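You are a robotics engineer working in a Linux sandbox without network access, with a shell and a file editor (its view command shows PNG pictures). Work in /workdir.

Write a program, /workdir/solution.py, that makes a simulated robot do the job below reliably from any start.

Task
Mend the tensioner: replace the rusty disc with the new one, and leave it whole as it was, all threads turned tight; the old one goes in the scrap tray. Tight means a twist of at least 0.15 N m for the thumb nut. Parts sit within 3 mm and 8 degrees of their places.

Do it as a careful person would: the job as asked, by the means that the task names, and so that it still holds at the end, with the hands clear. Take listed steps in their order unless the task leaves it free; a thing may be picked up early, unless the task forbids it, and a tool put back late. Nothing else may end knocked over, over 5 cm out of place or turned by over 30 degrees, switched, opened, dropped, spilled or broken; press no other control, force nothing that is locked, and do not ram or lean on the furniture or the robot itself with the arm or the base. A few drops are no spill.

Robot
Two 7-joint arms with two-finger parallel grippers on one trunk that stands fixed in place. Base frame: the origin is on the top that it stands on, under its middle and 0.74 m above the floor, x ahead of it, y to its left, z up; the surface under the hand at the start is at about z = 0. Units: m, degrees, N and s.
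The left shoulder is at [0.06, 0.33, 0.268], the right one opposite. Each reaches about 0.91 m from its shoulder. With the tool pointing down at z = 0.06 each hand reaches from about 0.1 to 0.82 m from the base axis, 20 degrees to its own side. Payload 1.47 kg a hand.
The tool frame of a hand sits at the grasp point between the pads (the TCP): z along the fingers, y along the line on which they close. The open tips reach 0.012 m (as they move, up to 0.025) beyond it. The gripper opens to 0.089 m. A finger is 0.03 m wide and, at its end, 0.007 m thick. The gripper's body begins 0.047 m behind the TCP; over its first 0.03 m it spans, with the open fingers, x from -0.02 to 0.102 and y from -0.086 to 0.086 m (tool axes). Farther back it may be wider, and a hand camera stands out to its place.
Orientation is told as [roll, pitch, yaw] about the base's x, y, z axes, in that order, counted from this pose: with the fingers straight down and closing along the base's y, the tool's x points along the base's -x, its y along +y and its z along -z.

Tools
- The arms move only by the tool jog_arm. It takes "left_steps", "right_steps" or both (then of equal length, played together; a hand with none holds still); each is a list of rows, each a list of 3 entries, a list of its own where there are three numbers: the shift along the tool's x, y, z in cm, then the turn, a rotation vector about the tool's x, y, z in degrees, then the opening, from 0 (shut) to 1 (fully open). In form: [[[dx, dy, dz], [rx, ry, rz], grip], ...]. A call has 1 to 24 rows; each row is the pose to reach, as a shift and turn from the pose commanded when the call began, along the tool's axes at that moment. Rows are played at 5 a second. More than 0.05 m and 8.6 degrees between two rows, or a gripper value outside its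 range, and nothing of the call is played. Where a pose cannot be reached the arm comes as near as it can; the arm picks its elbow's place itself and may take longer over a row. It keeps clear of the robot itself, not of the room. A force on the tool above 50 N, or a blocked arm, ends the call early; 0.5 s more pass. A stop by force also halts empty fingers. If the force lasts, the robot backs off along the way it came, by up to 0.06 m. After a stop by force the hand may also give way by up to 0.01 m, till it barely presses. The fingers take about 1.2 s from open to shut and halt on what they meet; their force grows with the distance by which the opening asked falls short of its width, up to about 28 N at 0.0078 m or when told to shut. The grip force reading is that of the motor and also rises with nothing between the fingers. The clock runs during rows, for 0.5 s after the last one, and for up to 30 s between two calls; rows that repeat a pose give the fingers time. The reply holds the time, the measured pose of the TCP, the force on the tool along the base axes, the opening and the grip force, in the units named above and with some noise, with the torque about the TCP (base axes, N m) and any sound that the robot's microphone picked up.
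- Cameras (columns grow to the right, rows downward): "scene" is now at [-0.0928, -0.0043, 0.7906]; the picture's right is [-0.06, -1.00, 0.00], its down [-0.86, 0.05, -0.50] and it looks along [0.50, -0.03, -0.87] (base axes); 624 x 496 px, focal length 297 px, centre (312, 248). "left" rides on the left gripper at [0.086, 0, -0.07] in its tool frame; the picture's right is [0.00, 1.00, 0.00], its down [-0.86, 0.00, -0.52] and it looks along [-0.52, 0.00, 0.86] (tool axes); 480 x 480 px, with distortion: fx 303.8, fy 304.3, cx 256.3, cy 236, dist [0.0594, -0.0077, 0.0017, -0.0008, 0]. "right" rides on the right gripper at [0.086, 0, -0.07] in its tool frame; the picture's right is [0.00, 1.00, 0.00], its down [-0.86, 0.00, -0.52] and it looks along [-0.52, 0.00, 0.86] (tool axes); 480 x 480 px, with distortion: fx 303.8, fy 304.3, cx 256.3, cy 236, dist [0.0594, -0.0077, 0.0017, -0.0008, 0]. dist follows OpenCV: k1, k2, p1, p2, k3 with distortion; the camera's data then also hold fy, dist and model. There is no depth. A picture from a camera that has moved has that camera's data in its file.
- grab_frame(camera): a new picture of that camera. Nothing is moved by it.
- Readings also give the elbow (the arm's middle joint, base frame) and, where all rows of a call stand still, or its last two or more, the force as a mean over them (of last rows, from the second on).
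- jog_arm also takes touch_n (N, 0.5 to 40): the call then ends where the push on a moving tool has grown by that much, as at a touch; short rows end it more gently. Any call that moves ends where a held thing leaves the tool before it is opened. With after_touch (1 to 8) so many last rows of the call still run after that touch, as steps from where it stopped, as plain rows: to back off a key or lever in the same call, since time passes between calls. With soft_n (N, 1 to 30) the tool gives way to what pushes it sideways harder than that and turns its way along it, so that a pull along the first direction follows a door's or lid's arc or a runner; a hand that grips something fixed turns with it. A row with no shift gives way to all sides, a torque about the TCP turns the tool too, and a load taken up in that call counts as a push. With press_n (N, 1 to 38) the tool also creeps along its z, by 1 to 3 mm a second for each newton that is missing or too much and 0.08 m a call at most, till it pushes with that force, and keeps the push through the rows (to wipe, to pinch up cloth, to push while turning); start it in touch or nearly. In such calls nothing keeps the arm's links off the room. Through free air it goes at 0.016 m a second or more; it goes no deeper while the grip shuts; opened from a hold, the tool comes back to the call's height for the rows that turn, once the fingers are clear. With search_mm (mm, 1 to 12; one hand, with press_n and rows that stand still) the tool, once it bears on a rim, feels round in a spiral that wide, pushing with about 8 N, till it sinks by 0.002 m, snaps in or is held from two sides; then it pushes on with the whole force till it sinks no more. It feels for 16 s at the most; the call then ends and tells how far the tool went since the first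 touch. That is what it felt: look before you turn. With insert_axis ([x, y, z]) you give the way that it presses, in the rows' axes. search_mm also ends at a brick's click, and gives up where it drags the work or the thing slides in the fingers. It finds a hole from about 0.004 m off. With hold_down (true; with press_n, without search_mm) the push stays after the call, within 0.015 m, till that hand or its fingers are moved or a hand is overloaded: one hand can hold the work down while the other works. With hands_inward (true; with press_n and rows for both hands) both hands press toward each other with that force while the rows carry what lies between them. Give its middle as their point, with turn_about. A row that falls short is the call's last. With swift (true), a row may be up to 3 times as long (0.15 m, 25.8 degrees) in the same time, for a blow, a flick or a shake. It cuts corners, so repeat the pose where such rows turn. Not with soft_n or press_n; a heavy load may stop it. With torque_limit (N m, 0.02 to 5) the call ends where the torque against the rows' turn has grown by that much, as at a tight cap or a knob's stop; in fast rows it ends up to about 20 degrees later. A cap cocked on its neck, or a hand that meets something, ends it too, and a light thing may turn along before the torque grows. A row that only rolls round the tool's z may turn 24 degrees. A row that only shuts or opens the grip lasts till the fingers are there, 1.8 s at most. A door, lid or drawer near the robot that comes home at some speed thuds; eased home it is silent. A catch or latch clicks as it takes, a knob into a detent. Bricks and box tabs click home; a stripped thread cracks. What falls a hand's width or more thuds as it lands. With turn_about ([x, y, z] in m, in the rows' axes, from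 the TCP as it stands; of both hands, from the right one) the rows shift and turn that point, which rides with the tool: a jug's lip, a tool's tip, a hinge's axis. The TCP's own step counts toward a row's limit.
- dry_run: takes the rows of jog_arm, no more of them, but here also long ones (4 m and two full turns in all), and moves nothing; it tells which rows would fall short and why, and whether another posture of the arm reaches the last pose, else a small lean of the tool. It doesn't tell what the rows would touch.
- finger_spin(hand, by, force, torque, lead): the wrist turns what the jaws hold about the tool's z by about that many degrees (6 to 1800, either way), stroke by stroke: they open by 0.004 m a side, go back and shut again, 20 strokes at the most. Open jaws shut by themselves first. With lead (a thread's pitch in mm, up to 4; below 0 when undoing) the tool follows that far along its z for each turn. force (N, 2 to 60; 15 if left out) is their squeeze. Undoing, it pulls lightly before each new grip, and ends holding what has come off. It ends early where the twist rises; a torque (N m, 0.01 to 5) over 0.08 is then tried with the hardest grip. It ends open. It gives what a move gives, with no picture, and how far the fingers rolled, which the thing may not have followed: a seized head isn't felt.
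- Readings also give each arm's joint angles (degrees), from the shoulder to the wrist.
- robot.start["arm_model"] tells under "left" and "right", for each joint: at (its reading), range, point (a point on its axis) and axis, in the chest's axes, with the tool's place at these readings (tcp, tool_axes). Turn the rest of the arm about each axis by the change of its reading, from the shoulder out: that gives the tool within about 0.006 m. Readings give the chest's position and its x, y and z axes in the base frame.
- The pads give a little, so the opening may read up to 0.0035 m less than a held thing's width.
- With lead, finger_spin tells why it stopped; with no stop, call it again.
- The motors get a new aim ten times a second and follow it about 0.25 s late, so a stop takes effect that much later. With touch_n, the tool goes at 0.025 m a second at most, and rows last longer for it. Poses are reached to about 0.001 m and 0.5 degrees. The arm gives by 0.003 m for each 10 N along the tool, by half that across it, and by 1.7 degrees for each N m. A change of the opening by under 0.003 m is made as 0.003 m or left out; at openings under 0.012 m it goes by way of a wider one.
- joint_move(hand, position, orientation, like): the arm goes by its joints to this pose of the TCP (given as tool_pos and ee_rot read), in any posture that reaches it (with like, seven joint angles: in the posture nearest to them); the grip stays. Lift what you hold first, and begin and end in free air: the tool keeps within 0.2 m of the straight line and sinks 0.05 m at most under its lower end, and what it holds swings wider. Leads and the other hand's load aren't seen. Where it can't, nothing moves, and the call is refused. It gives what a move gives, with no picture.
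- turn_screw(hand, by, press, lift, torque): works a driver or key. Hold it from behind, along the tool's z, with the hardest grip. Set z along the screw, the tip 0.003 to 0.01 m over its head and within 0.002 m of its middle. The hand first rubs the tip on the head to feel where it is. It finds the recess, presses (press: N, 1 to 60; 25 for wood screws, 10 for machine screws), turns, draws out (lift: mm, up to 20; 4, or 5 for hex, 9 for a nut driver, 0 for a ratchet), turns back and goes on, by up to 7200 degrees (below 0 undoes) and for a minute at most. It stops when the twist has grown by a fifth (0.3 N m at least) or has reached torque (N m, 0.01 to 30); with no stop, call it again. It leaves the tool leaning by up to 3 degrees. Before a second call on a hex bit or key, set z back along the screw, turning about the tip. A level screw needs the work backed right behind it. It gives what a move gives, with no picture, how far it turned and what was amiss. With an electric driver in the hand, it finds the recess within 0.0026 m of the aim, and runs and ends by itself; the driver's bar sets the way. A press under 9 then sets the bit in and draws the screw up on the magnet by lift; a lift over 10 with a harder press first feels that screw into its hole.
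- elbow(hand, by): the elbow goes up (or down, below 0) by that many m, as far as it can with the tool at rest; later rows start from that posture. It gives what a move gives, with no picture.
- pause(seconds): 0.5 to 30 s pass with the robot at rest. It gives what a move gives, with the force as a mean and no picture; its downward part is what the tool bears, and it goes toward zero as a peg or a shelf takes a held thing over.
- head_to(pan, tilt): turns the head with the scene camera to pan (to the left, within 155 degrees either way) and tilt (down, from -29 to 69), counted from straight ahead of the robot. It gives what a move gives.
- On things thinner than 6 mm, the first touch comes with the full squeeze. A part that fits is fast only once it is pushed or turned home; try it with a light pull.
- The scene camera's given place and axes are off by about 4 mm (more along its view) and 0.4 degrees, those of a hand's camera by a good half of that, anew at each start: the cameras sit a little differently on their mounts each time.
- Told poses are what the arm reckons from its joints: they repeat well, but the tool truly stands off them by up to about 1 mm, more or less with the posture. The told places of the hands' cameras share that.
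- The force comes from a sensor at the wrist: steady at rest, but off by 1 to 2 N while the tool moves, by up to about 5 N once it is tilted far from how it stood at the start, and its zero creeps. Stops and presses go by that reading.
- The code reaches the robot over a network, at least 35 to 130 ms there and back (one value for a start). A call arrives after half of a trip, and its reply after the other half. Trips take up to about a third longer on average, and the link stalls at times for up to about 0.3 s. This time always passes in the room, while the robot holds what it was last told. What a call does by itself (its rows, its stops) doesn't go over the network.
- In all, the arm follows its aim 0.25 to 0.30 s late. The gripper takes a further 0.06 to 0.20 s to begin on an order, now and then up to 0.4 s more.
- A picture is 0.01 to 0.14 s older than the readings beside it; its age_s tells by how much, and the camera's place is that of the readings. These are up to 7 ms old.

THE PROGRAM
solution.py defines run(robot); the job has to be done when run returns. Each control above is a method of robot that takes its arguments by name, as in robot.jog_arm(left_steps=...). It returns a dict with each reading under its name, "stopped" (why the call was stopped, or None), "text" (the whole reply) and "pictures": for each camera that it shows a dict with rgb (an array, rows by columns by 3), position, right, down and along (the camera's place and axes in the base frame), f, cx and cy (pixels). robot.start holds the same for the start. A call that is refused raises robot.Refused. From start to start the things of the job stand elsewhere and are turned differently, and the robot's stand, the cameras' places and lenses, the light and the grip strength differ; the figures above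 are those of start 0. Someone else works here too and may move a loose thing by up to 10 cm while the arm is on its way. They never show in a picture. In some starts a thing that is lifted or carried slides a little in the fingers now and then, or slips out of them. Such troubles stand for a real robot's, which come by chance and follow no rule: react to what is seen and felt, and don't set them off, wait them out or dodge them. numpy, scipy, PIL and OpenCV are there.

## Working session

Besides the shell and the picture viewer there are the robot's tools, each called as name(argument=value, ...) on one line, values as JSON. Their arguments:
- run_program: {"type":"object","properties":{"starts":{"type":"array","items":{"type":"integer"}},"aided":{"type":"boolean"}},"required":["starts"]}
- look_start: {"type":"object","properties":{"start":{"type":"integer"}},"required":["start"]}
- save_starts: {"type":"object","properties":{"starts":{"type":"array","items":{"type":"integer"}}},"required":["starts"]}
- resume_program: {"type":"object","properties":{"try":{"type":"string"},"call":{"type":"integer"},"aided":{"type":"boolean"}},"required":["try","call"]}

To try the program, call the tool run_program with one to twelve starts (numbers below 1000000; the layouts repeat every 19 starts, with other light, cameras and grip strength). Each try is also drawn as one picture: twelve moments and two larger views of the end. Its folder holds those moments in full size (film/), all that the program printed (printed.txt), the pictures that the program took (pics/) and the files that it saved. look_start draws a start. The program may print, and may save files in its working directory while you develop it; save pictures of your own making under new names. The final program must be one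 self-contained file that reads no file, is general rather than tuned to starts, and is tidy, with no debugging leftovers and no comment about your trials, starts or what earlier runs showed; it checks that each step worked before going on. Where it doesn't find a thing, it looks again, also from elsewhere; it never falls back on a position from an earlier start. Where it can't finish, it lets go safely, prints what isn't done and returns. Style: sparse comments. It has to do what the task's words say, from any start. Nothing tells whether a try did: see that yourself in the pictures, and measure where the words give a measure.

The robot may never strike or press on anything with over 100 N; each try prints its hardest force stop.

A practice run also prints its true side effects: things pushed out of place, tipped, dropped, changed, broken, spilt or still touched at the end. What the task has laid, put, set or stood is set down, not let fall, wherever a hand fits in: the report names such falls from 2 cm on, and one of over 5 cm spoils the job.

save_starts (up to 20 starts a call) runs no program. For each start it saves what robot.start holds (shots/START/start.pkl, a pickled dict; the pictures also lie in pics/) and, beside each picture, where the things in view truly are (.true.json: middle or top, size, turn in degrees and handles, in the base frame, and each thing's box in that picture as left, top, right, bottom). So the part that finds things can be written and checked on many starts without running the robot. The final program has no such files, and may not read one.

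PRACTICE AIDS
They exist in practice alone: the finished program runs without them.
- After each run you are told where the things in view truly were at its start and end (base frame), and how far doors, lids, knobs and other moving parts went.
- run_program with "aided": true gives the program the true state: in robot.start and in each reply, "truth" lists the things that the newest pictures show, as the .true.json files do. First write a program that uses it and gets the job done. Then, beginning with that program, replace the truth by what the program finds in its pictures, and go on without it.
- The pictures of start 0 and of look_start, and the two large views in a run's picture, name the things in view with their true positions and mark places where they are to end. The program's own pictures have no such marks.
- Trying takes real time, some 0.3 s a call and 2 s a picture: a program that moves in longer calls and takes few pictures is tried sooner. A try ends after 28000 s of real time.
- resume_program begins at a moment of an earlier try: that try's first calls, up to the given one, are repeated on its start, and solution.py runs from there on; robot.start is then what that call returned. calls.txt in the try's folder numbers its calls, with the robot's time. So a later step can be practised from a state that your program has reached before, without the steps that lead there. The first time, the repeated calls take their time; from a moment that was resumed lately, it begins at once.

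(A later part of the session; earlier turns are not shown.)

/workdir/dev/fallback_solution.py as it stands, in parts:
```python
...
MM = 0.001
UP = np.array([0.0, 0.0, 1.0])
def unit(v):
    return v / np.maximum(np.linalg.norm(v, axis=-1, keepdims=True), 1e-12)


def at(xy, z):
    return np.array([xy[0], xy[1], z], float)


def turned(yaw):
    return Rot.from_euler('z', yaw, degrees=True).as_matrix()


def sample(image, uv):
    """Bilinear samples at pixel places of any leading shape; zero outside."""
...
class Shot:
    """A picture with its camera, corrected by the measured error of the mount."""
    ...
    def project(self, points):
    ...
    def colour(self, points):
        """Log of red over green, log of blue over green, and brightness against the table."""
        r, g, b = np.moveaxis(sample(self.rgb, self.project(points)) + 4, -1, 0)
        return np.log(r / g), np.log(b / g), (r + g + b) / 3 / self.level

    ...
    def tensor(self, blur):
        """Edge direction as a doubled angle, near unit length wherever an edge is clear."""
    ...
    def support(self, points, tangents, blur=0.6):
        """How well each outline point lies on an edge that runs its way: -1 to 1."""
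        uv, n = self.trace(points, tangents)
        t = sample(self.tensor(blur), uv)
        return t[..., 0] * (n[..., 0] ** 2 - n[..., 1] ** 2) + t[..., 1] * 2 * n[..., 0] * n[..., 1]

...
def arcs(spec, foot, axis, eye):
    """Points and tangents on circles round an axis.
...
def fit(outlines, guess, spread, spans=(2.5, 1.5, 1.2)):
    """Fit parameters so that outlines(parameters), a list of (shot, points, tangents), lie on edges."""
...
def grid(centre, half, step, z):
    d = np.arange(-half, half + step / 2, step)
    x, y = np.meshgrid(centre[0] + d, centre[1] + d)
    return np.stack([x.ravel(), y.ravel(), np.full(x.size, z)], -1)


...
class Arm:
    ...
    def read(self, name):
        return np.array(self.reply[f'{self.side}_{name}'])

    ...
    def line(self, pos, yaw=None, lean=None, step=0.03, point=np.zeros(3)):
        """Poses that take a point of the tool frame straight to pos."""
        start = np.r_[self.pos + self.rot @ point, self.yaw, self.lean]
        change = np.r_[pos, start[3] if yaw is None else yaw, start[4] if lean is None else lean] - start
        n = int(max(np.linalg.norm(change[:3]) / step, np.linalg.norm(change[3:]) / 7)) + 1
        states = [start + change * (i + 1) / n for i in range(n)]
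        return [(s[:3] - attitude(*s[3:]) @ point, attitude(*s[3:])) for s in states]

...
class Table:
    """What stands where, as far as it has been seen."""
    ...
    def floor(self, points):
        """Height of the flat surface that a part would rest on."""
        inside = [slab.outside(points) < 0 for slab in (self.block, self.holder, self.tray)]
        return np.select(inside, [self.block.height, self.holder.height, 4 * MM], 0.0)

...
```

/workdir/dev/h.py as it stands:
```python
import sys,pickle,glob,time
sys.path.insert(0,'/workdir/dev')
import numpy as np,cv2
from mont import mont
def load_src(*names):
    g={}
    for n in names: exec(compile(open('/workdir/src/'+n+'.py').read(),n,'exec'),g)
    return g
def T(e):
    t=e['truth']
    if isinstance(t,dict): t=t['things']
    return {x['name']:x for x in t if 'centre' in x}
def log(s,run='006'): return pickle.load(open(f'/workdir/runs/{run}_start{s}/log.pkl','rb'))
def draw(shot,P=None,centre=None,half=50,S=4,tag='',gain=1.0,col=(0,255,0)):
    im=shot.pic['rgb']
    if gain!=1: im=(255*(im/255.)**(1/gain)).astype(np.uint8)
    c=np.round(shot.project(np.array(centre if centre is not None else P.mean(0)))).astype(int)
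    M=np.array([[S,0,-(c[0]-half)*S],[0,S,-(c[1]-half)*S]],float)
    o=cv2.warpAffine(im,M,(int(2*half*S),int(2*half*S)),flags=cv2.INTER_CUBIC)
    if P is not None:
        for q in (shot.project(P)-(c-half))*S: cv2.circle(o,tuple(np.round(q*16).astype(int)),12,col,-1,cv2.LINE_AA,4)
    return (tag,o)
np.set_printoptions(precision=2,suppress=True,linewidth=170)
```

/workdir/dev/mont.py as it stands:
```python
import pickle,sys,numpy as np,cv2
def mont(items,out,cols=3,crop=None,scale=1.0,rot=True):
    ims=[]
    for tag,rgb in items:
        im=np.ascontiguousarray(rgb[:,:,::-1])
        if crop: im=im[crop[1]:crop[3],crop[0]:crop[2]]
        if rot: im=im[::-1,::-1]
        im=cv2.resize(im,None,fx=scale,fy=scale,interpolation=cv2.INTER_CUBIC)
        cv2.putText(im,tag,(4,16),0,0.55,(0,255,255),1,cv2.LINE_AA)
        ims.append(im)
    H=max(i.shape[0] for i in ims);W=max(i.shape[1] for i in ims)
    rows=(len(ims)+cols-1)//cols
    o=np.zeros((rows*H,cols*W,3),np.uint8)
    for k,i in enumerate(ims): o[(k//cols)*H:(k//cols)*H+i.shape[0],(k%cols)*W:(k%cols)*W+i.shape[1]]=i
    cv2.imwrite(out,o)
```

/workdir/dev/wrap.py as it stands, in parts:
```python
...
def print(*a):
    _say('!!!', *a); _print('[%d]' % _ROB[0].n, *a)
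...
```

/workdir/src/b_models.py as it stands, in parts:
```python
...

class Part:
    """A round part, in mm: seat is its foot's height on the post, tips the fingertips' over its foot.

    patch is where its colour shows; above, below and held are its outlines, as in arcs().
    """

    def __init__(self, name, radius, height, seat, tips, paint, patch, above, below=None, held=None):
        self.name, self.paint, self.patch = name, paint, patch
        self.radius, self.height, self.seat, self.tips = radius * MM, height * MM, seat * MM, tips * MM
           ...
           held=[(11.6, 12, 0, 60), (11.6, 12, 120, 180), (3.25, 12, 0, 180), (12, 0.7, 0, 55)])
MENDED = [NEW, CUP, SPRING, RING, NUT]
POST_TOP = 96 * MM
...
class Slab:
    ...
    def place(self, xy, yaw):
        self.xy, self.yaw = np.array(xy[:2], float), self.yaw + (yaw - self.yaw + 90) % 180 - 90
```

View /workdir/v/a.png

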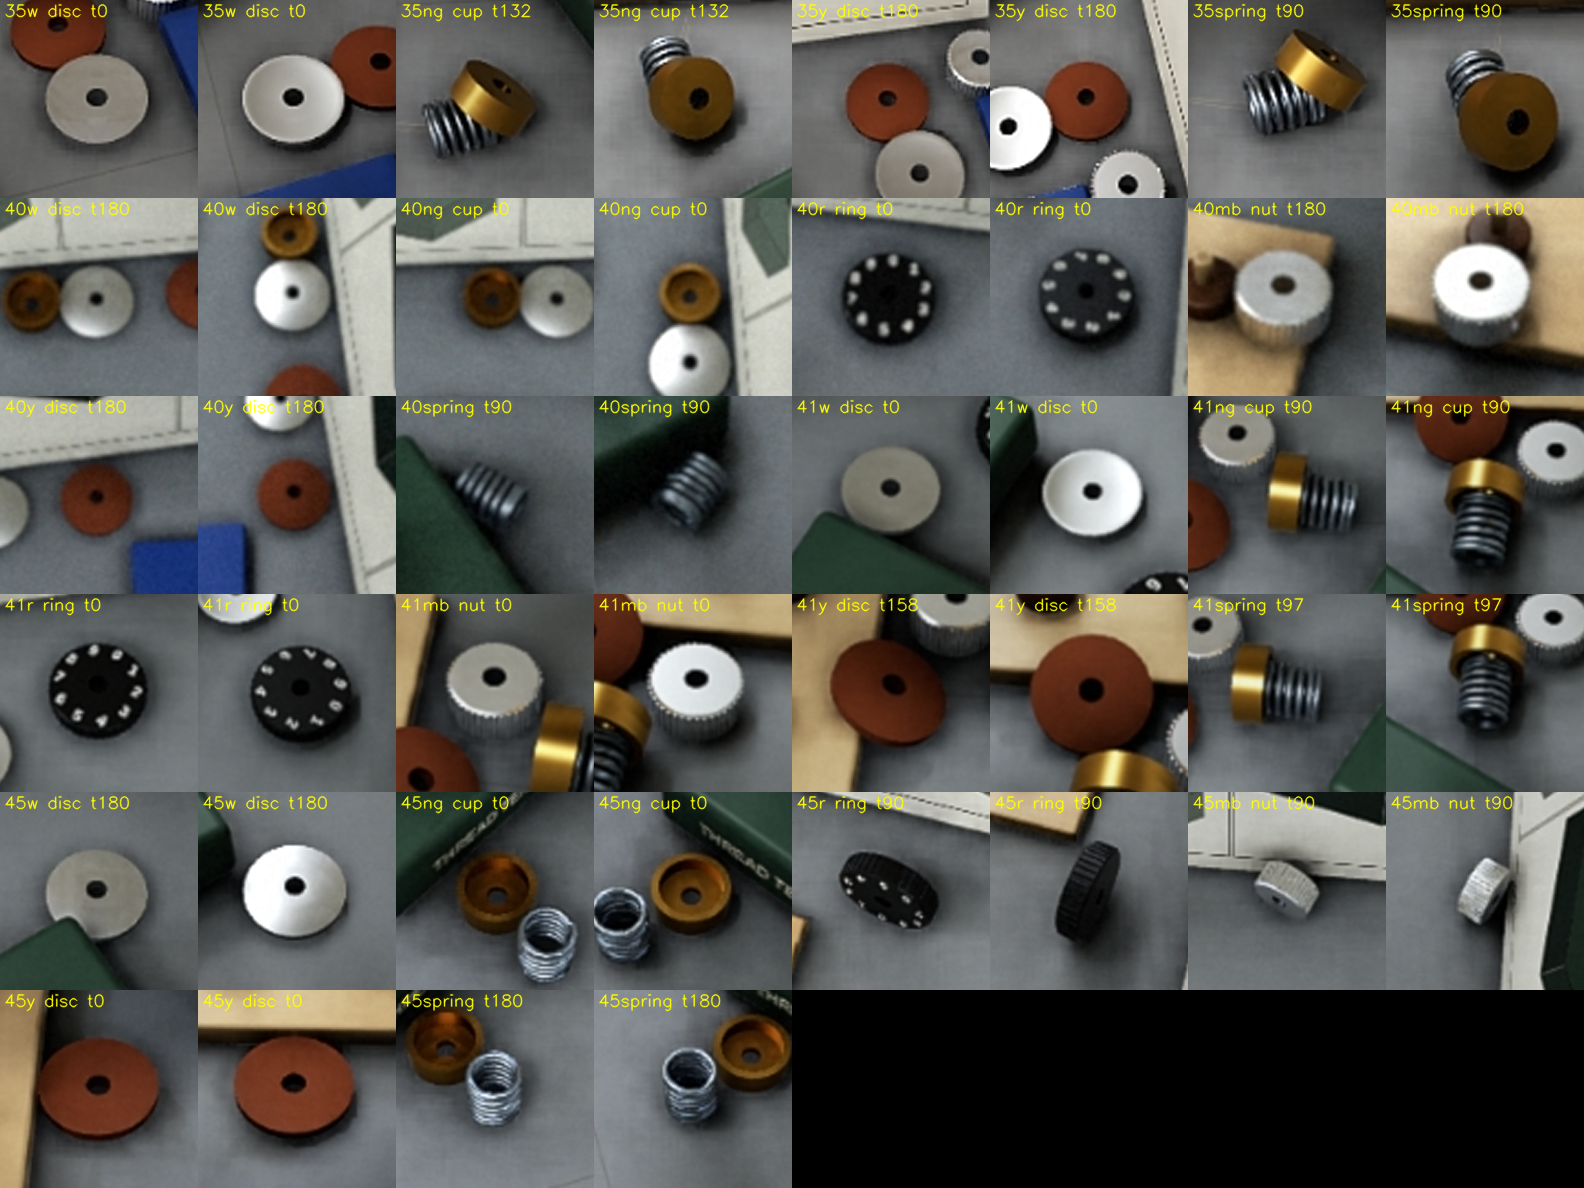

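```bash
cd /workdir && python3 - <<'E'
import re
s=open('src/b_models.py').read()
old=s[s.index('class Part:'):s.index('MENDED = ')]
new='''def pointing(tilt, azimuth):
    return turned(azimuth) @ Rot.from_euler('y', tilt, degrees=True).apply(UP)


def tilt_of(axis):
    return np.degrees(np.arccos(np.clip(axis[2], -1, 1)))


class Part:
    """A round part, in mm: seat is its foot's height on the post, tips the fingertips' over its foot.

    patch is where its colour shows; above and held are its outlines when upright, as in arcs().
    top and bottom are the lines that show from either side, dome the height of a rounded underside.
    """

    def __init__(self, name, radius, height, seat, tips, paint, patch, above, held=None, top=(), bottom=None, dome=0):
        self.name, self.paint, self.patch = name, paint, patch
        self.radius, self.height, self.seat, self.tips = radius * MM, height * MM, seat * MM, tips * MM
        self.above, self.held = above, held or above
        self.top, self.bottom, self.dome = list(top), list(top if bottom is None else bottom), dome

    def score(self, shot, foot, axis=UP, spec=None, blur=0.6):
        edges = shot.support(*arcs(spec or self.above, foot, axis, shot.eye), blur).mean(-1)
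        paint = self.paint(*shot.colour(arcs(self.patch, foot, axis, shot.eye)[0])).mean(-1)
        return edges - np.maximum(0.7 - paint, 0)

    def locate(self, shot, near, half, axis=UP, spec=None):
        """Its foot, at near's height and within half of it, and how well it matches there."""
        foot = np.array(near, float)
        for half, step, blur in ((half, 1.2 * MM, 1.2), (1.5 * MM, 0.3 * MM, 0.6)):
            feet = grid(foot, half, step, foot[2])
            foot = feet[np.argmax(self.score(shot, feet, axis, spec, blur))]
        xy = fit(lambda x: [(shot, *arcs(spec or self.above, at(x, foot[2]), axis, shot.eye))],
                 foot[:2], [MM, MM], (1.5, 1.2))
        return at(xy, foot[2]), float(self.score(shot, foot, axis, spec))

    def depth(self, axis):
        """How far its lowest point lies under its middle."""
        return self.height / 2 * abs(axis[2]) + self.radius * np.hypot(*axis[:2])

    def contour(self, shot, middle, axis, view):
        """Outline points, their tangents and points within; view is the cosine between axis and eye."""
        r, h = self.radius / MM - 0.2, self.height / MM
        low, high, lines, axis = (self.dome, h, self.top, axis) if view > 0 else (0, h - self.dome, self.bottom, -axis)
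        foot = middle - axis * self.height / 2
        lines = [line for line in lines if abs(view) > 0.35 or line[1] < h]
        rims, along = arcs([(r, high - 0.2, 88, 180), (r, low + 0.3, 0, 88)] + lines, foot, axis, shot.eye)
        levels = np.linspace(low, high, int((high - low) * np.sqrt(1 - view ** 2) / 1.8) + 3)[1:-1]
        flanks = arcs([(r, z, 80, 96) for z in levels], foot, axis, shot.eye)[0]
        within = arcs([(0.75 * r, h, 0, 180), (r, (low + high) / 2, 0, 50)], foot, axis, shot.eye)[0]
        return np.concatenate([rims, flanks], -2), np.concatenate([along, flanks * 0 + axis], -2), within

    def match(self, shots, middle, axis, blur=0.6):
        """How well it fits the pictures, of which the worst may be blocked."""
        scores = []
        for shot in shots:
            view = axis @ unit(shot.eye - middle.reshape(-1, 3).mean(0))
            points, tangents, within = self.contour(shot, middle, axis, view)
            paint = self.paint(*shot.colour(within)).mean(-1)
            scores.append(shot.support(points, tangents, blur).mean(-1) - np.maximum(0.6 - paint, 0))
        return np.average(np.sort(scores, 0), 0, [0.3] + [1] * (len(shots) - 1))

    def refine(self, shots, middle, axis, sway):
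        """Fit its middle and axis; sway is how freely the axis turns, downward and sideways."""
        side = unit(np.cross(UP, axis + (1e-6, 0, 0)))
        ways = np.array([np.cross(side, axis), side])
        views = [axis @ unit(shot.eye - middle) for shot in shots]
        x = fit(lambda x: [(shot, *self.contour(shot, x[:3], unit(axis + x[3:] @ ways), view)[:2])
                           for shot, view in zip(shots, views)],
                [*middle, 0, 0], [2 * MM] * 3 + list(sway), (3, 2, 1.5, 1.2))
        return x[:3], unit(axis + x[3:] @ ways)

    def pose(self, shots, near, floor):
        """The match, middle and axis of the part, lying in any way near a place."""
        found = []
        for tilt, count in ((0, 1), (22, 6), (45, 12), (68, 16), (90, 20), (112, 16), (135, 12), (158, 6), (180, 1)):
            for azimuth in np.arange(count) * 360 / count:
                axis = pointing(tilt, azimuth)
                middles = np.vstack([grid(near, 0.018, 2 * MM, self.depth(axis) + z) for z in (0, 5 * MM, 10 * MM)])
                middles[:, 2] += floor(middles)
                scores = self.match(shots, middles, axis, 1.5)
                found.append((scores.max() + 0.1 * (count == 1), middles[np.argmax(scores)], axis))
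        best = []
        for _, middle, axis in sorted(found, key=lambda f: -f[0])[:8]:
            for sign in (1, -1):
                pose = self.refine(shots, middle, sign * axis, (0.15, 0.15))
                rest = round(tilt_of(pose[1]) / 90) * 90
                resting = abs(tilt_of(pose[1]) - rest) < 9
                if resting:
                    level = pointing(rest, np.degrees(np.arctan2(pose[1][1], pose[1][0])))
                    pose = self.refine(shots, pose[0], level, (1e-6, 0.1 if rest == 90 else 1e-6))
                best.append((self.match(shots, *pose) + 0.03 * resting, *pose))
        return max(best, key=lambda f: f[0])


DISC_FACE, DISC_HOLE = [(10, 5, 0, 150)], [(3.3, 5, 0, 180)]
LOWER = Part('lower disc', 16, 5, 45, 0, steel, [(10, 4, 0, 150)], [(16, 3, 85, 165), (16, 0.4, 0, 85)])
OLD = Part('rusty disc', 16, 5, 50, 0, rust, DISC_FACE, [(16, 5, 70, 180), (16, 2.3, 0, 70)] + DISC_HOLE,
           top=DISC_HOLE, dome=2)
NEW = Part('new disc', 16, 5, 50, -4, steel, DISC_FACE, [(16, 5, 0, 180)] + DISC_HOLE, top=DISC_HOLE, dome=2)
CUP = Part('spring cup', 12.5, 9, 55, 1.3, brass, [(12.5, 4.5, 0, 70)],
           above=[(12.4, 0.3, 0, 85), (12.4, 8.8, 80, 125), (10.3, 9, 0, 90)],
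           held=[(12.4, 0.3, 0, 65), (10.3, 9, 0, 80), (12.4, 8.8, 0, 120)],
           top=[(10.3, 9, 0, 120)], bottom=[(3.3, 9, 0, 180)])
SPRING = Part('spring', 8.5, 20, 58, 7, steel, [(8.5, 12, 0, 60), (8.5, 16, 0, 60)],
              above=[(8.2, 19, 90, 180), (8.4, 17, 0, 60), (8.4, 13, 0, 60)],
              top=[(8.3, z, 0, 50) for z in (5, 10, 15)])
RING = Part('number ring', 17.5, 9, 78, 1.2, black, [(17.5, 4.5, 0, 70)],
            above=[(17.2, 8.8, 85, 180), (17.3, 0.4, 0, 85)],
            held=[(17.2, 8.8, 125, 180), (17.3, 0.4, 0, 60)])
NUT = Part('thumb nut', 12, 12, 87, 2.2, steel, [(7.5, 12, 0, 180)],
           above=[(11.6, 12, 0, 180), (3.25, 12, 0, 180), (12, 0.7, 0, 80)],
           held=[(11.6, 12, 0, 60), (11.6, 12, 120, 180), (3.25, 12, 0, 180), (12, 0.7, 0, 55)],
           top=[(11.6, 12, 0, 88), (3.25, 12, 0, 180)])
'''
open('src/b_models.py','w').write(s.replace(old,new))
E
cat > dev/v2.py <<'E'
from h import *
from multiprocessing import Pool
g=load_src('a_vision','b_models','c_arm','d_table'); globals().update(g)
P={'new disc':NEW,'rusty disc':OLD,'spring cup':CUP,'tension spring':SPRING,'number ring':RING,'thumb nut':NUT}
def one(a):
    run,n=a; cv2.setNumThreads(1)
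    D=pickle.load(open(f'/workdir/runs/{run}/drop.pkl','rb'))
    tb=Table()
    for s,(xy,yaw) in zip((tb.block,tb.holder,tb.tray),D['table']['slabs']): s.xy,s.yaw=xy,yaw
    shots=[Shot(p,D['mount'],D['white']) for p in D['close'][n]]
    c=np.array(D['truth'][n]['centre']); t=time.time()
    sc,m,ax=P[n].pose(shots,c[:2]+(0.005,-0.007),tb.floor)
    txt='%s %-14s t%3d got t%3.0f sc %.2f err %s %.0fs'%(run[-2:],n,D['truth'][n]['tilt'],tilt_of(ax),sc,(m-c)*1000,time.time()-t)
    return txt,[draw(sh,P[n].contour(sh,m,ax,ax@unit(sh.eye-m))[0],centre=c,half=45,S=2.2,tag=run[-2:]+n[-6:]+' t%d'%tilt_of(ax)) for sh in shots[:2]]
jobs=[(r,n) for r in sys.argv[1:] for n in pickle.load(open(f'/workdir/runs/{r}/drop.pkl','rb'))['close']]
items=[]
with Pool(4) as p:
    for txt,it in p.map(one,jobs): print(txt); items+=it
mont(items,'/workdir/v/a.png',cols=8)
E
nproc; cd dev && OMP_NUM_THREADS=1 python3 v2.py 011_start35 014_start40 014_start41 014_start45
```

```text
2
35 new disc       t  0 got t  0 sc 0.98 err [-0.71  0.29 -0.41] 17s
35 spring cup     t132 got t134 sc 0.82 err [-0.02 -0.02  0.1 ] 19s
35 rusty disc     t180 got t180 sc 0.88 err [-0.9   0.6  -0.72] 17s
35 tension spring t 90 got t 40 sc 0.30 err [-2.23 10.15  6.01] 24s
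40 new disc       t180 got t  0 sc 0.94 err [-1.5   0.82 -1.59] 17s
40 spring cup     t  0 got t  0 sc 0.80 err [-0.87  0.64  0.01] 18s
40 number ring    t  0 got t180 sc 0.66 err [-1.52  0.91 -0.46] 15s
40 thumb nut      t180 got t  0 sc 0.85 err [-0.83  0.28  0.02] 22s
40 rusty disc     t180 got t180 sc 0.88 err [-1.43  1.17 -1.47] 17s
40 tension spring t 90 got t 90 sc 0.33 err [ 1.04 -4.08  4.66] 24s
41 new disc       t  0 got t  0 sc 0.98 err [ 0.97 -0.29  0.06] 18s
41 spring cup     t 90 got t 79 sc 0.63 err [ 0.36 -1.54  0.18] 19s
41 number ring    t  0 got t  0 sc 0.77 err [ 0.96 -0.3   0.01] 15s
41 thumb nut      t  0 got t180 sc 0.87 err [ 0.74 -0.11  0.08] 23s
41 rusty disc     t158 got t159 sc 0.86 err [ 0.99 -0.24  0.2 ] 16s
41 tension spring t 97 got t 90 sc 0.35 err [-0.12 -5.03 -0.63] 24s
45 new disc       t180 got t  0 sc 0.97 err [-0.68  0.61 -1.01] 15s
45 spring cup     t  0 got t  0 sc 0.81 err [-0.82 -0.32 -0.26] 13s
45 number ring    t 90 got t 90 sc 0.81 err [-0.36  0.45 -0.07] 13s
45 thumb nut      t 90 got t 90 sc 0.65 err [0.61 0.65 0.18] 15s
45 rusty disc     t  0 got t  0 sc 0.91 err [-0.78  0.01 -0.09] 12s
45 tension spring t180 got t155 sc 0.56 err [-2.66  0.71  0.76] 17s
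```

View /workdir/v/a.png

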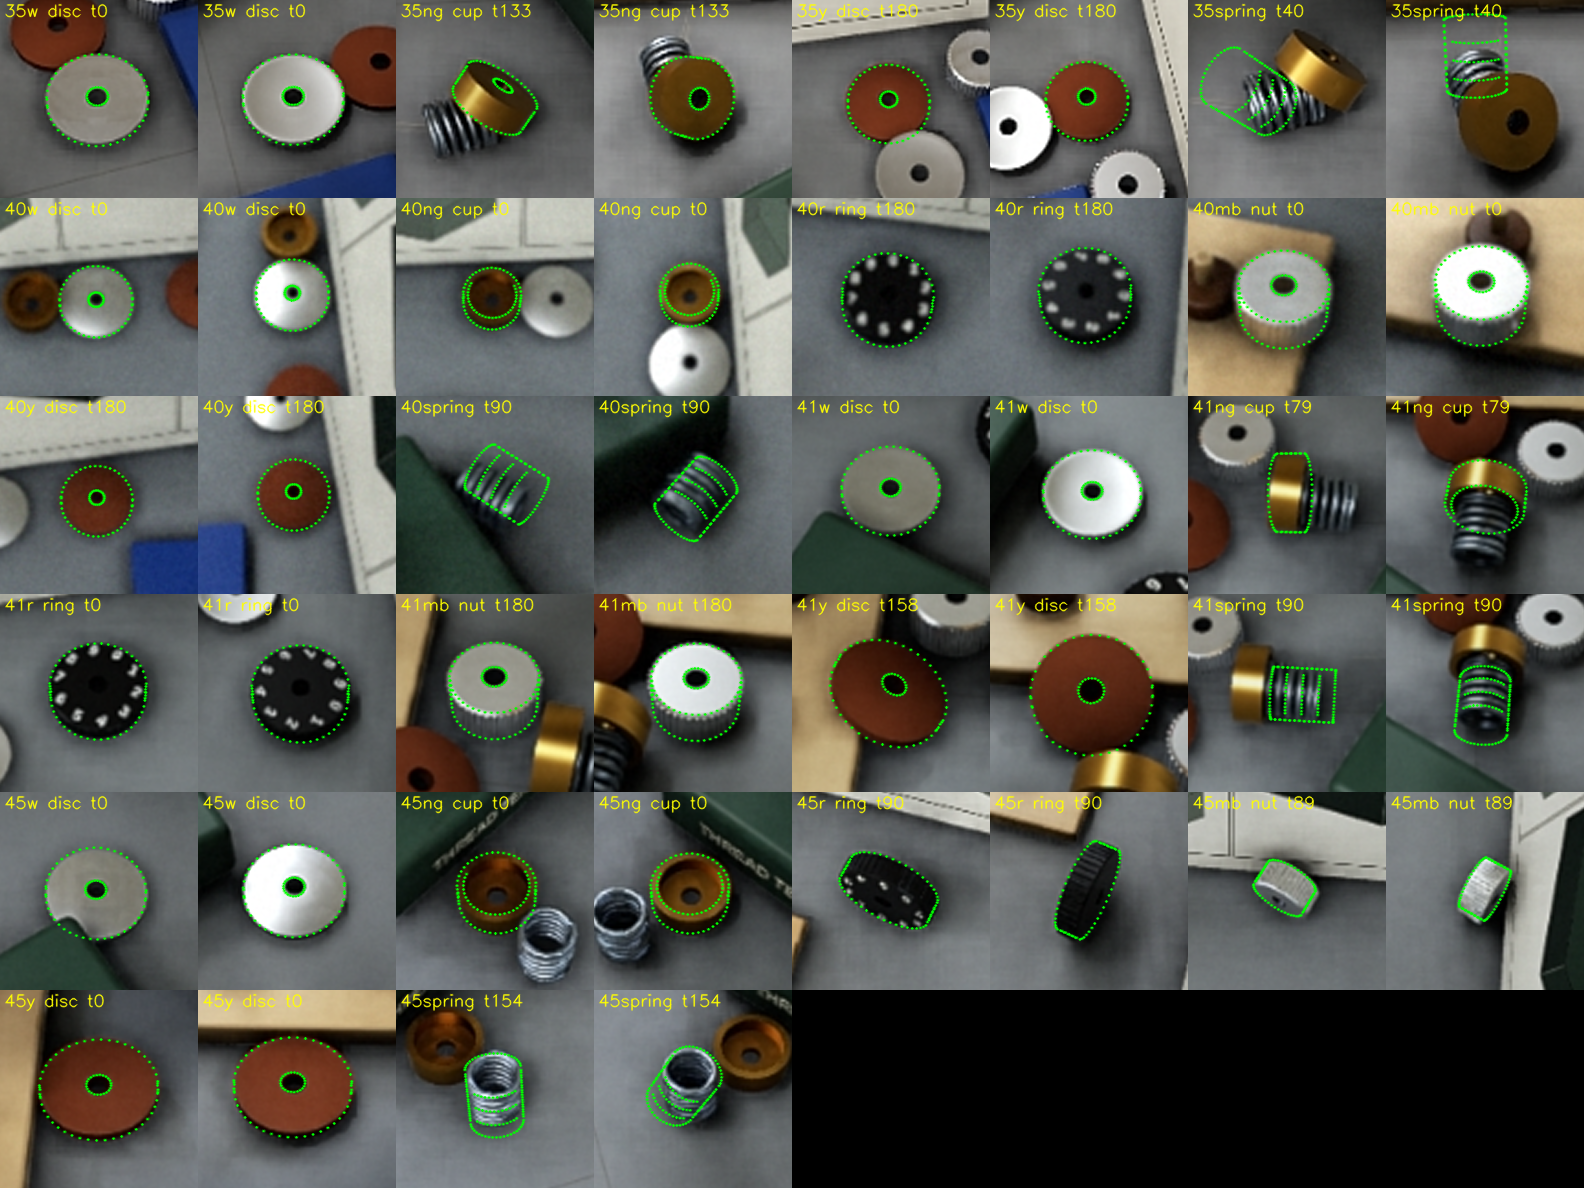

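```bash
cd /workdir && python3 - <<'E'
s=open('src/b_models.py').read()
a=s.index('    def refine('); b=s.index('DISC_FACE, DISC_HOLE')
s=s[:a]+'''    def climb(self, shots, middle, axis, turns):
        """Better the match by ever smaller shifts, and by turns of the axis about some of the given ways."""
        shifts = np.stack(np.meshgrid(*[(0, -MM, MM)] * 3), -1).reshape(-1, 3)
        for size in (1.5, 1.5, 1.0, 1.0, 0.6, 0.6, 0.3, 0.3):
            axes = [axis] + [Rot.from_rotvec(0.07 * s * size * way).apply(axis) for way in turns for s in (-1, 1)]
            blur = max(size, 1.2 if self.paint is wire else 0.6)
            scores = np.array([self.match(shots, middle + size * shifts, a, blur) for a in axes])
            i, j = np.unravel_index(np.argmax(scores), scores.shape)
            middle, axis = middle + size * shifts[j], axes[i]
        return scores.max(), middle, axis

    def pose(self, shots, near, floor):
        """The match, middle and axis of the part, lying in any way near a place."""
        found = []
        for tilt, count in ((0, 1), (22, 6), (45, 12), (68, 16), (90, 20), (112, 16), (135, 12), (158, 6), (180, 1)):
            for azimuth in np.arange(count) * 360 / count:
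                axis = pointing(tilt, azimuth)
                middles = np.vstack([grid(near, 0.018, 2 * MM, self.depth(axis) + z) for z in (0, 5 * MM, 10 * MM)])
                middles[:, 2] += floor(middles)
                scores = self.match(shots, middles, axis, 1.5)
                found.append((scores.max() + 0.15 * (count == 1), middles[np.argmax(scores)], axis))
        best = []
        for _, middle, axis in sorted(found, key=lambda f: -f[0])[:6]:
            side = unit(np.cross(UP, axis + (1e-6, 0, 0)))
            match, middle, axis = self.climb(shots, middle, axis, [side, np.cross(side, axis)])
            rest = round(tilt_of(axis) / 90) * 90
            level = pointing(rest, np.degrees(np.arctan2(axis[1], axis[0])))
            resting = self.climb(shots, middle, level, [UP] if rest == 90 else [])
            best += [(match - 0.04, middle, axis), resting]
        return max(best, key=lambda f: f[0])


'''+s[b:]
s=s.replace('''def pointing(''','''def wire(r, b, light):
    return (np.abs(r) < 0.4) & (b > -0.3) & (b < 0.55)


def pointing(''')
s=s.replace("58, 7, steel","58, 7, wire").replace("top=[(8.3, z, 0, 50) for z in (5, 10, 15)])","top=[(8.3, z, 0, 64) for z in range(3, 19, 3)] + [(6.5, 20, 0, 180)])")
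open('src/b_models.py','w').write(s)
E
cd dev && sed -i 's/Pool(4)/Pool(2)/' v2.py && OMP_NUM_THREADS=1 python3 v2.py 011_start35 014_start40 014_start41 014_start45
cat > v3.py <<'E'
from h import *
g=load_src('a_vision','b_models'); globals().update(g)
for run in ['011_start35','014_start40','014_start41','014_start45']:
    D=pickle.load(open(f'/workdir/runs/{run}/drop.pkl','rb'))
    for n in ('new disc','rusty disc'):
        t=D['truth'][n]; c=np.array(t['centre'])
        if t['tilt'] not in (0,180): continue
        shots=[Shot(p,D['mount'],D['white']) for p in D['close'][n]]
        x=fit(lambda x:[(s,*arcs([(16,x[2],110,180),(16,x[3],0,70),(3.3,x[4],0,180)],at(x,0),UP,s.eye)) for s in shots],[*c[:2],4,2,5],[2*MM,2*MM,2,2,2],(4,3,2,1.5,1.2))
        print(run[-2:],n,t['tilt'],c[2],(x[:2]-c[:2])*1000,'far near hole',x[2:])
E
python3 v3.py
```

```text
35 new disc       t  0 got t  0 sc 0.95 err [-0.7  0.2 -0.8] 8s
35 spring cup     t132 got t133 sc 0.79 err [ 0.   -0.    0.32] 9s
35 rusty disc     t180 got t180 sc 0.85 err [-0.7   0.5  -1.19] 8s
35 tension spring t 90 got t 23 sc 0.26 err [-2.   3.9 -3.3] 20s
40 new disc       t180 got t  0 sc 0.91 err [-1.6  0.7 -0.9] 8s
40 spring cup     t  0 got t  0 sc 0.79 err [-0.3   0.9  -2.05] 9s
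40 number ring    t  0 got t180 sc 0.71 err [-1.6   1.    2.93] 7s
40 thumb nut      t180 got t  0 sc 0.82 err [-1.   0.3  0.2] 10s
40 rusty disc     t180 got t180 sc 0.85 err [-1.3   1.3  -0.89] 8s
40 tension spring t 90 got t153 sc 0.32 err [ 0.9  -3.2  -2.34] 18s
41 new disc       t  0 got t  0 sc 0.95 err [ 1.  -0.3 -0.2] 8s
41 spring cup     t 90 got t 90 sc 0.63 err [ 0.5 -0.5  0.8] 8s
41 number ring    t  0 got t180 sc 0.78 err [ 1.   -0.3   1.73] 7s
41 thumb nut      t  0 got t180 sc 0.84 err [ 0.7  -0.    0.06] 11s
41 rusty disc     t158 got t160 sc 0.82 err [ 1.  -0.2  0.2] 7s
41 tension spring t 97 got t 90 sc 0.32 err [-0.2 -4.7 -0.5] 18s
45 new disc       t180 got t  0 sc 0.94 err [-0.7  0.7 -1.1] 8s
45 spring cup     t  0 got t  0 sc 0.79 err [-0.2  -0.6  -0.85] 9s
45 number ring    t 90 got t 90 sc 0.78 err [-0.5   0.5  -0.09] 8s
45 thumb nut      t 90 got t 90 sc 0.68 err [ 0.1 -0.2  1.2] 10s
45 rusty disc     t  0 got t  0 sc 0.88 err [-0.7  0.2 -0.2] 8s
45 tension spring t180 got t180 sc 0.59 err [-0.5   0.4   0.56] 20s
35 new disc 0 0.003 [-0.7   0.21] far near hole [4.64 4.65 4.46]
35 rusty disc 180 0.003 [-0.87  0.51] far near hole [ 2.63 -0.66  4.7 ]
40 new disc 180 0.003 [-1.47  0.87] far near hole [3.1  2.36 3.58]
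40 rusty disc 180 0.003 [-1.26  1.03] far near hole [ 1.9  -1.47  4.43]
41 new disc 0 0.003 [ 1.05 -0.23] far near hole [4.88 5.39 4.99]
45 new disc 180 0.003 [-0.76  0.7 ] far near hole [2.99 2.71 4.84]
45 rusty disc 0 0.003 [-0.68  0.1 ] far near hole [5.34 5.33 5.1 ]
```

```bash
cd /workdir/dev && cat > v4.py <<'E'
from h import *
g=load_src('a_vision','b_models'); globals().update(g)
items=[]
for run in ['011_start35','014_start40','014_start41','014_start45']:
    D=pickle.load(open(f'/workdir/runs/{run}/drop.pkl','rb'))
    n='tension spring'; t=D['truth'][n]; c=np.array(t['centre'])
    shots=[Shot(p,D['mount'],D['white']) for p in D['close'][n]]
    b=max(((SPRING.match(shots,c,pointing(t['tilt'],a),1.2),a) for a in range(0,360,5)))
    ax=pointing(t['tilt'],b[1])
    for s in shots:
        P,T_,W=SPRING.contour(s,c,ax,ax@unit(s.eye-c))
        items.append(draw(s,P,centre=c,half=32,S=4,gain=1.3,tag='e%.2f p%.2f'%(s.support(P,T_,1.2).mean(),wire(*s.colour(W)).mean())))
mont(items,'/workdir/v/a.png',cols=4)
E
python3 v4.py
```

```text
(no output)
```

View /workdir/v/a.png

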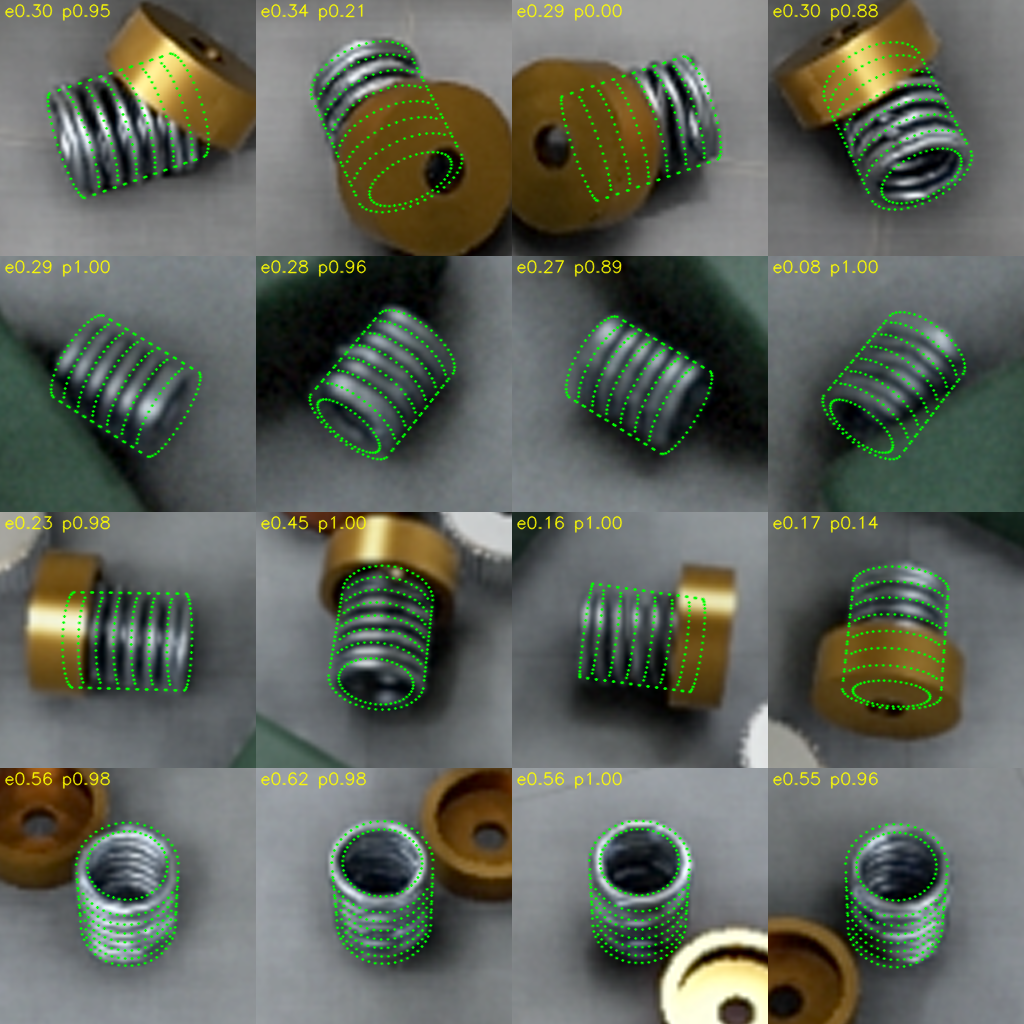

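```bash
cd /workdir && python3 - <<'E'
s=open('src/b_models.py').read()
a=s.index('    def contour('); b=s.index('DISC_FACE, DISC_HOLE')
s=s[:a]+'''    def contour(self, shot, middle, axis, view):
        """Outline points, their tangents and points within; view is the cosine between axis and eye."""
        r, h = self.radius / MM - 0.2, self.height / MM
        low, high, lines, axis = (self.dome, h, self.top, axis) if view > 0 else (0, h - self.dome, self.bottom, -axis)
        foot = middle - axis * self.height / 2
        lines = [line for line in lines if abs(view) > 0.35 or line[1] < h]
        rims, along = arcs([(r, high - 0.2, 88, 180), (r, low + 0.3, 0, 88)] + lines, foot, axis, shot.eye)
        within = arcs([(0.75 * r, h, 0, 180), (r, (low + high) / 2, 0, 50)], foot, axis, shot.eye)[0]
        if self is SPRING:
            return rims, along, within
        levels = np.linspace(low, high, int((high - low) * np.sqrt(1 - view ** 2) / 1.8) + 3)[1:-1]
        flanks = arcs([(r, z, 80, 96) for z in levels], foot, axis, shot.eye)[0]
        return np.concatenate([rims, flanks], -2), np.concatenate([along, flanks * 0 + axis], -2), within

    def match(self, shots, middle, axis, blur=0.6):
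        """How well it fits the pictures, of which the worst may be blocked."""
        scores = []
        for shot in shots:
            view = axis @ unit(shot.eye - middle.reshape(-1, 3).mean(0))
            points, tangents, within = self.contour(shot, middle, axis, view)
            paint = self.paint(*shot.colour(within)).mean(-1)
            scores.append(shot.support(points, tangents, blur).mean(-1) - np.maximum(0.6 - paint, 0))
        return np.average(np.sort(scores, 0), 0, [0.3] + [1] * (len(shots) - 1))

    def refine(self, shots, middle, axis):
        """Fit its middle and axis, which is taken as upright or level where it nearly is."""
        views = [axis @ unit(shot.eye - middle) for shot in shots]
        sway = (0.15, 0.15)
        for _ in range(2):
            side = unit(np.cross(UP, axis + (1e-6, 0, 0)))
            ways = np.array([np.cross(side, axis), side])
            x = fit(lambda x: [(shot, *self.contour(shot, x[:3], unit(axis + x[3:] @ ways), view)[:2])
                               for shot, view in zip(shots, views)], [*middle, 0, 0], [2 * MM] * 3 + list(sway),
                    (3, 2, 1.5, 1.2))
            middle, axis = x[:3], unit(axis + x[3:] @ ways)
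            rest = round(tilt_of(axis) / 90) * 90
            if abs(tilt_of(axis) - rest) > (12 if rest == 90 else 8):
                return self.match(shots, middle, axis) - 0.03, middle, axis
            axis = pointing(rest, np.degrees(np.arctan2(axis[1], axis[0])))
            sway = (1e-6, 0.1 if rest == 90 else 1e-6)
        return self.match(shots, middle, axis), middle, axis

    def pose(self, shots, near, floor):
        """The match, middle and axis of the part, lying in any way near a place."""
        found = []
        for tilt, count in ((0, 1), (22, 6), (45, 12), (68, 16), (90, 36), (112, 16), (135, 12), (158, 6), (180, 1)):
            for azimuth in np.arange(count) * 360 / count:
                axis = pointing(tilt, azimuth)
                if self.even and (tilt > 90 or tilt == 90 and azimuth >= 180):
                    continue
                middles = np.vstack([grid(near, 0.018, 1.8 * MM, self.depth(axis) + z) for z in (0, 6 * MM, 12 * MM)])
                middles[:, 2] += floor(middles)
                scores = self.match(shots, middles, axis, 1.5) + 0.08 * (tilt % 90 == 0)
                found.append((scores.max(), middles[np.argmax(scores)], axis))
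        found.sort(key=lambda f: -f[0])
        if self is SPRING:
            return found[0]
        match, middle, axis = max((self.refine(shots, middle, sign * axis) for _, middle, axis in found[:6]
                                   for sign in ((1,) if self.even else (1, -1))), key=lambda f: f[0])
        if self is RING:
            axis = axis if digits(shots, middle, axis) > digits(shots, middle, -axis) else -axis
        elif self is NEW and abs(axis[2]) > 0.7:
            axis = axis * np.sign(axis[2])
            axis = -axis if bulges(shots, middle, axis, floor(middle)) else axis
        return match, middle, axis


def digits(shots, middle, axis):
    """The share of white print on the ring's face that axis points out of."""
    shares = []
    for shot in shots:
        if axis @ unit(shot.eye - middle) > 0.25:
            light = shot.colour(arcs([(r, 4.5, 0, 180) for r in (12, 13, 14)], middle, axis, shot.eye)[0])[2]
            shares.append((light > 1.5 * np.median(light) + 0.1).mean())
    return np.median(shares) if shares else 0.06


def bulges(shots, middle, axis, floor):
    """Whether a disc shows its domed side, where the hole stands proud of the rim."""
    _, _, rim, hole = fit(lambda x: [(shot, *arcs([(16, x[2], 110, 180), (3.3, x[3], 0, 180)],
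                                                  at(x, middle[2]), axis, shot.eye)) for shot in shots],
                          [*middle[:2], 2, 2.5], [2 * MM, 2 * MM, 2, 2], (3, 2, 1.5, 1.2))
    return hole - rim + max(5 - rim - (middle[2] - floor) / MM, 0) > 1.3


'''+s[b:]
s=s.replace("""self.top, self.bottom, self.dome = list(top), list(top if bottom is None else bottom), dome
""","""self.top, self.bottom, self.dome = list(top), list(bottom or top), dome
        self.even = not (bottom or dome)
""")
open('src/b_models.py','w').write(s)
E
cd dev && OMP_NUM_THREADS=1 python3 v2.py 011_start35 014_start40 014_start41 014_start45
```

```text
35 new disc       t  0 got t  0 sc 0.95 err [-0.71  0.29 -0.41] 10s
35 spring cup     t132 got t134 sc 0.79 err [-0.02 -0.01  0.1 ] 11s
35 rusty disc     t180 got t180 sc 0.85 err [-0.91  0.59 -0.72] 10s
35 tension spring t 90 got t 90 sc 0.39 err [-2.2  3.8  0.5] 10s
40 new disc       t180 got t180 sc 0.91 err [-1.5   0.81 -1.59] 10s
40 spring cup     t  0 got t  0 sc 0.77 err [-0.86  0.64  0.01] 12s
40 number ring    t  0 got t  0 sc 0.63 err [-1.52  0.91 -0.45] 5s
40 thumb nut      t180 got t  0 sc 0.82 err [-0.87  0.27  0.02] 7s
40 rusty disc     t180 got t180 sc 0.85 err [-1.43  1.17 -1.47] 10s
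40 tension spring t 90 got t  0 sc 0.37 err [ 1.4 -1.6  2. ] 10s
41 new disc       t  0 got t  0 sc 0.95 err [ 0.96 -0.31  0.06] 10s
41 spring cup     t 90 got t 90 sc 0.60 err [ 0.49 -0.58  0.45] 11s
41 number ring    t  0 got t  0 sc 0.74 err [ 0.95 -0.3   0.01] 5s
41 thumb nut      t  0 got t  0 sc 0.84 err [ 0.74 -0.11  0.08] 7s
41 rusty disc     t158 got t159 sc 0.83 err [ 0.98 -0.24  0.21] 10s
41 tension spring t 97 got t 90 sc 0.43 err [ 1.4 -3.4 -0.5] 10s
45 new disc       t180 got t180 sc 0.94 err [-0.68  0.61 -1.01] 10s
45 spring cup     t  0 got t  0 sc 0.78 err [-0.82 -0.32 -0.26] 12s
45 number ring    t 90 got t 90 sc 0.78 err [-0.36  0.45 -0.07] 5s
45 thumb nut      t 90 got t 90 sc 0.62 err [ 0.07 -0.66 -0.73] 7s
45 rusty disc     t  0 got t  0 sc 0.88 err [-0.79  0.02 -0.09] 11s
45 tension spring t180 got t  0 sc 0.67 err [-0.4  0.2  0. ] 10s
```

```bash
cd /workdir && python3 - <<'E'
s=open('src/b_models.py').read()
s=s.replace("""            scores.append(shot.support(points, tangents, blur).mean(-1) - np.maximum(0.6 - paint, 0))
""","""            scores.append(shot.support(points, tangents, blur).mean(-1) - np.maximum(0.6 - paint, 0))
            if self is SPRING:
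                toward = axis * np.sign(view + 1e-9)
                beyond = arcs([(11, 13, 88, 180), (11, -13, 0, 88)] + [(11.5, z, 80, 96) for z in range(-10, 11, 4)],
                              middle, toward, shot.eye)[0]
                scores[-1] += 0.2 - 0.6 * np.linalg.norm(sample(shot.tensor(blur), shot.project(beyond)), axis=-1).mean(-1)
""")
open('src/b_models.py','w').write(s)
E
cd dev && sed -i "s/\['close'\]\]$/['close'] if os.environ.get('N','') in n]/; s/^from multi/import os\nfrom multi/" v2.py && N=tension OMP_NUM_THREADS=1 python3 v2.py 011_start35 014_start40 014_start41 014_start45 014_start52 014_start43 014_start44
python3 - <<'E'
import pickle,numpy as np,glob
np.set_printoptions(precision=3,suppress=True)
S=pickle.load(open(glob.glob('/workdir/shots/*/start.pkl')[0],'rb'))
m=S['arm_model']['left']
for k in m: print(k,np.array(m[k]).tolist() if k!='tool_axes' else '')
E
```

```text
35 tension spring t 90 got t 90 sc 0.34 err [-2.2  3.8  0.5] 12s
40 tension spring t 90 got t 90 sc 0.36 err [17.6 11.   0.5] 12s
41 tension spring t 97 got t 68 sc 0.35 err [-13.   -25.     8.63] 12s
45 tension spring t180 got t  0 sc 0.55 err [-0.4  0.2  0. ] 12s
52 tension spring t 90 got t 90 sc 0.61 err [-2.2  0.2  0.5] 13s
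43 tension spring t  0 got t 45 sc 0.32 err [-11.2   -5.2  -29.92] 12s
44 tension spring t  0 got t 45 sc 0.31 err [ 10.4    7.4  -29.92] 11s
at [77.34, -23.81, -48.02, 127.05, -18.54, 70.38, -141.69]
range [[-175.0, 175.0], [-116.0, 118.0], [-175.0, 175.0], [-3.0, 181.0], [-175.0, 175.0], [-95.0, 178.0], [-175.0, 175.0]]
point [[0.06, 0.33, 0.0], [0.06, 0.33, 0.0], [0.0341, 0.4454, 0.2681], [0.0792, 0.4226, 0.2823], [0.367, 0.2267, 0.2365], [0.367, 0.2267, 0.2365], [0.4267, 0.1796, 0.1395]]
axis [[0.0, 0.0, -1.0], [0.9757, 0.2192, 0.0], [0.0885, -0.3938, -0.9149], [0.5036, 0.8102, -0.3], [-0.7392, 0.5838, 0.3357], [0.6196, 0.7849, -0.0006], [0.0002, 0.0005, 1.0]]
slides [False, False, False, False, False, False, False]
tcp [0.4266, 0.1795, -0.0103]
tool_axes 
```

```bash
cd /workdir && python3 - <<'E'
s=open('src/b_models.py').read()
a=s.index("            scores.append(shot.support(points, tangents, blur)"); b=s.index("        return np.average(np.sort(scores")
s=s[:a]+"""            edges = shot.support(points, tangents, blur)
            edges = np.tanh(4 * edges) if self is SPRING else edges
            scores.append(edges.mean(-1) - np.maximum(0.6 - paint, 0))
"""+s[b:]
open('src/b_models.py','w').write(s)
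E
cd dev && N=tension OMP_NUM_THREADS=1 python3 v2.py 011_start35 014_start40 014_start41 014_start45 014_start52 014_start43 014_start44
```

```text
35 tension spring t 90 got t 90 sc 0.61 err [-2.2  3.8  0.5] 9s
40 tension spring t 90 got t 90 sc 0.59 err [17.6 11.   0.5] 9s
41 tension spring t 97 got t 90 sc 0.71 err [-0.4 -5.2 -0.5] 9s
45 tension spring t180 got t  0 sc 0.94 err [-0.4  0.2  0. ] 9s
52 tension spring t 90 got t 90 sc 0.92 err [-0.4  2.   0.5] 9s
43 tension spring t  0 got t 45 sc 0.50 err [ -9.4   -5.2  -29.92] 9s
44 tension spring t  0 got t 45 sc 0.56 err [-11.2   -7.   -29.92] 9s
```

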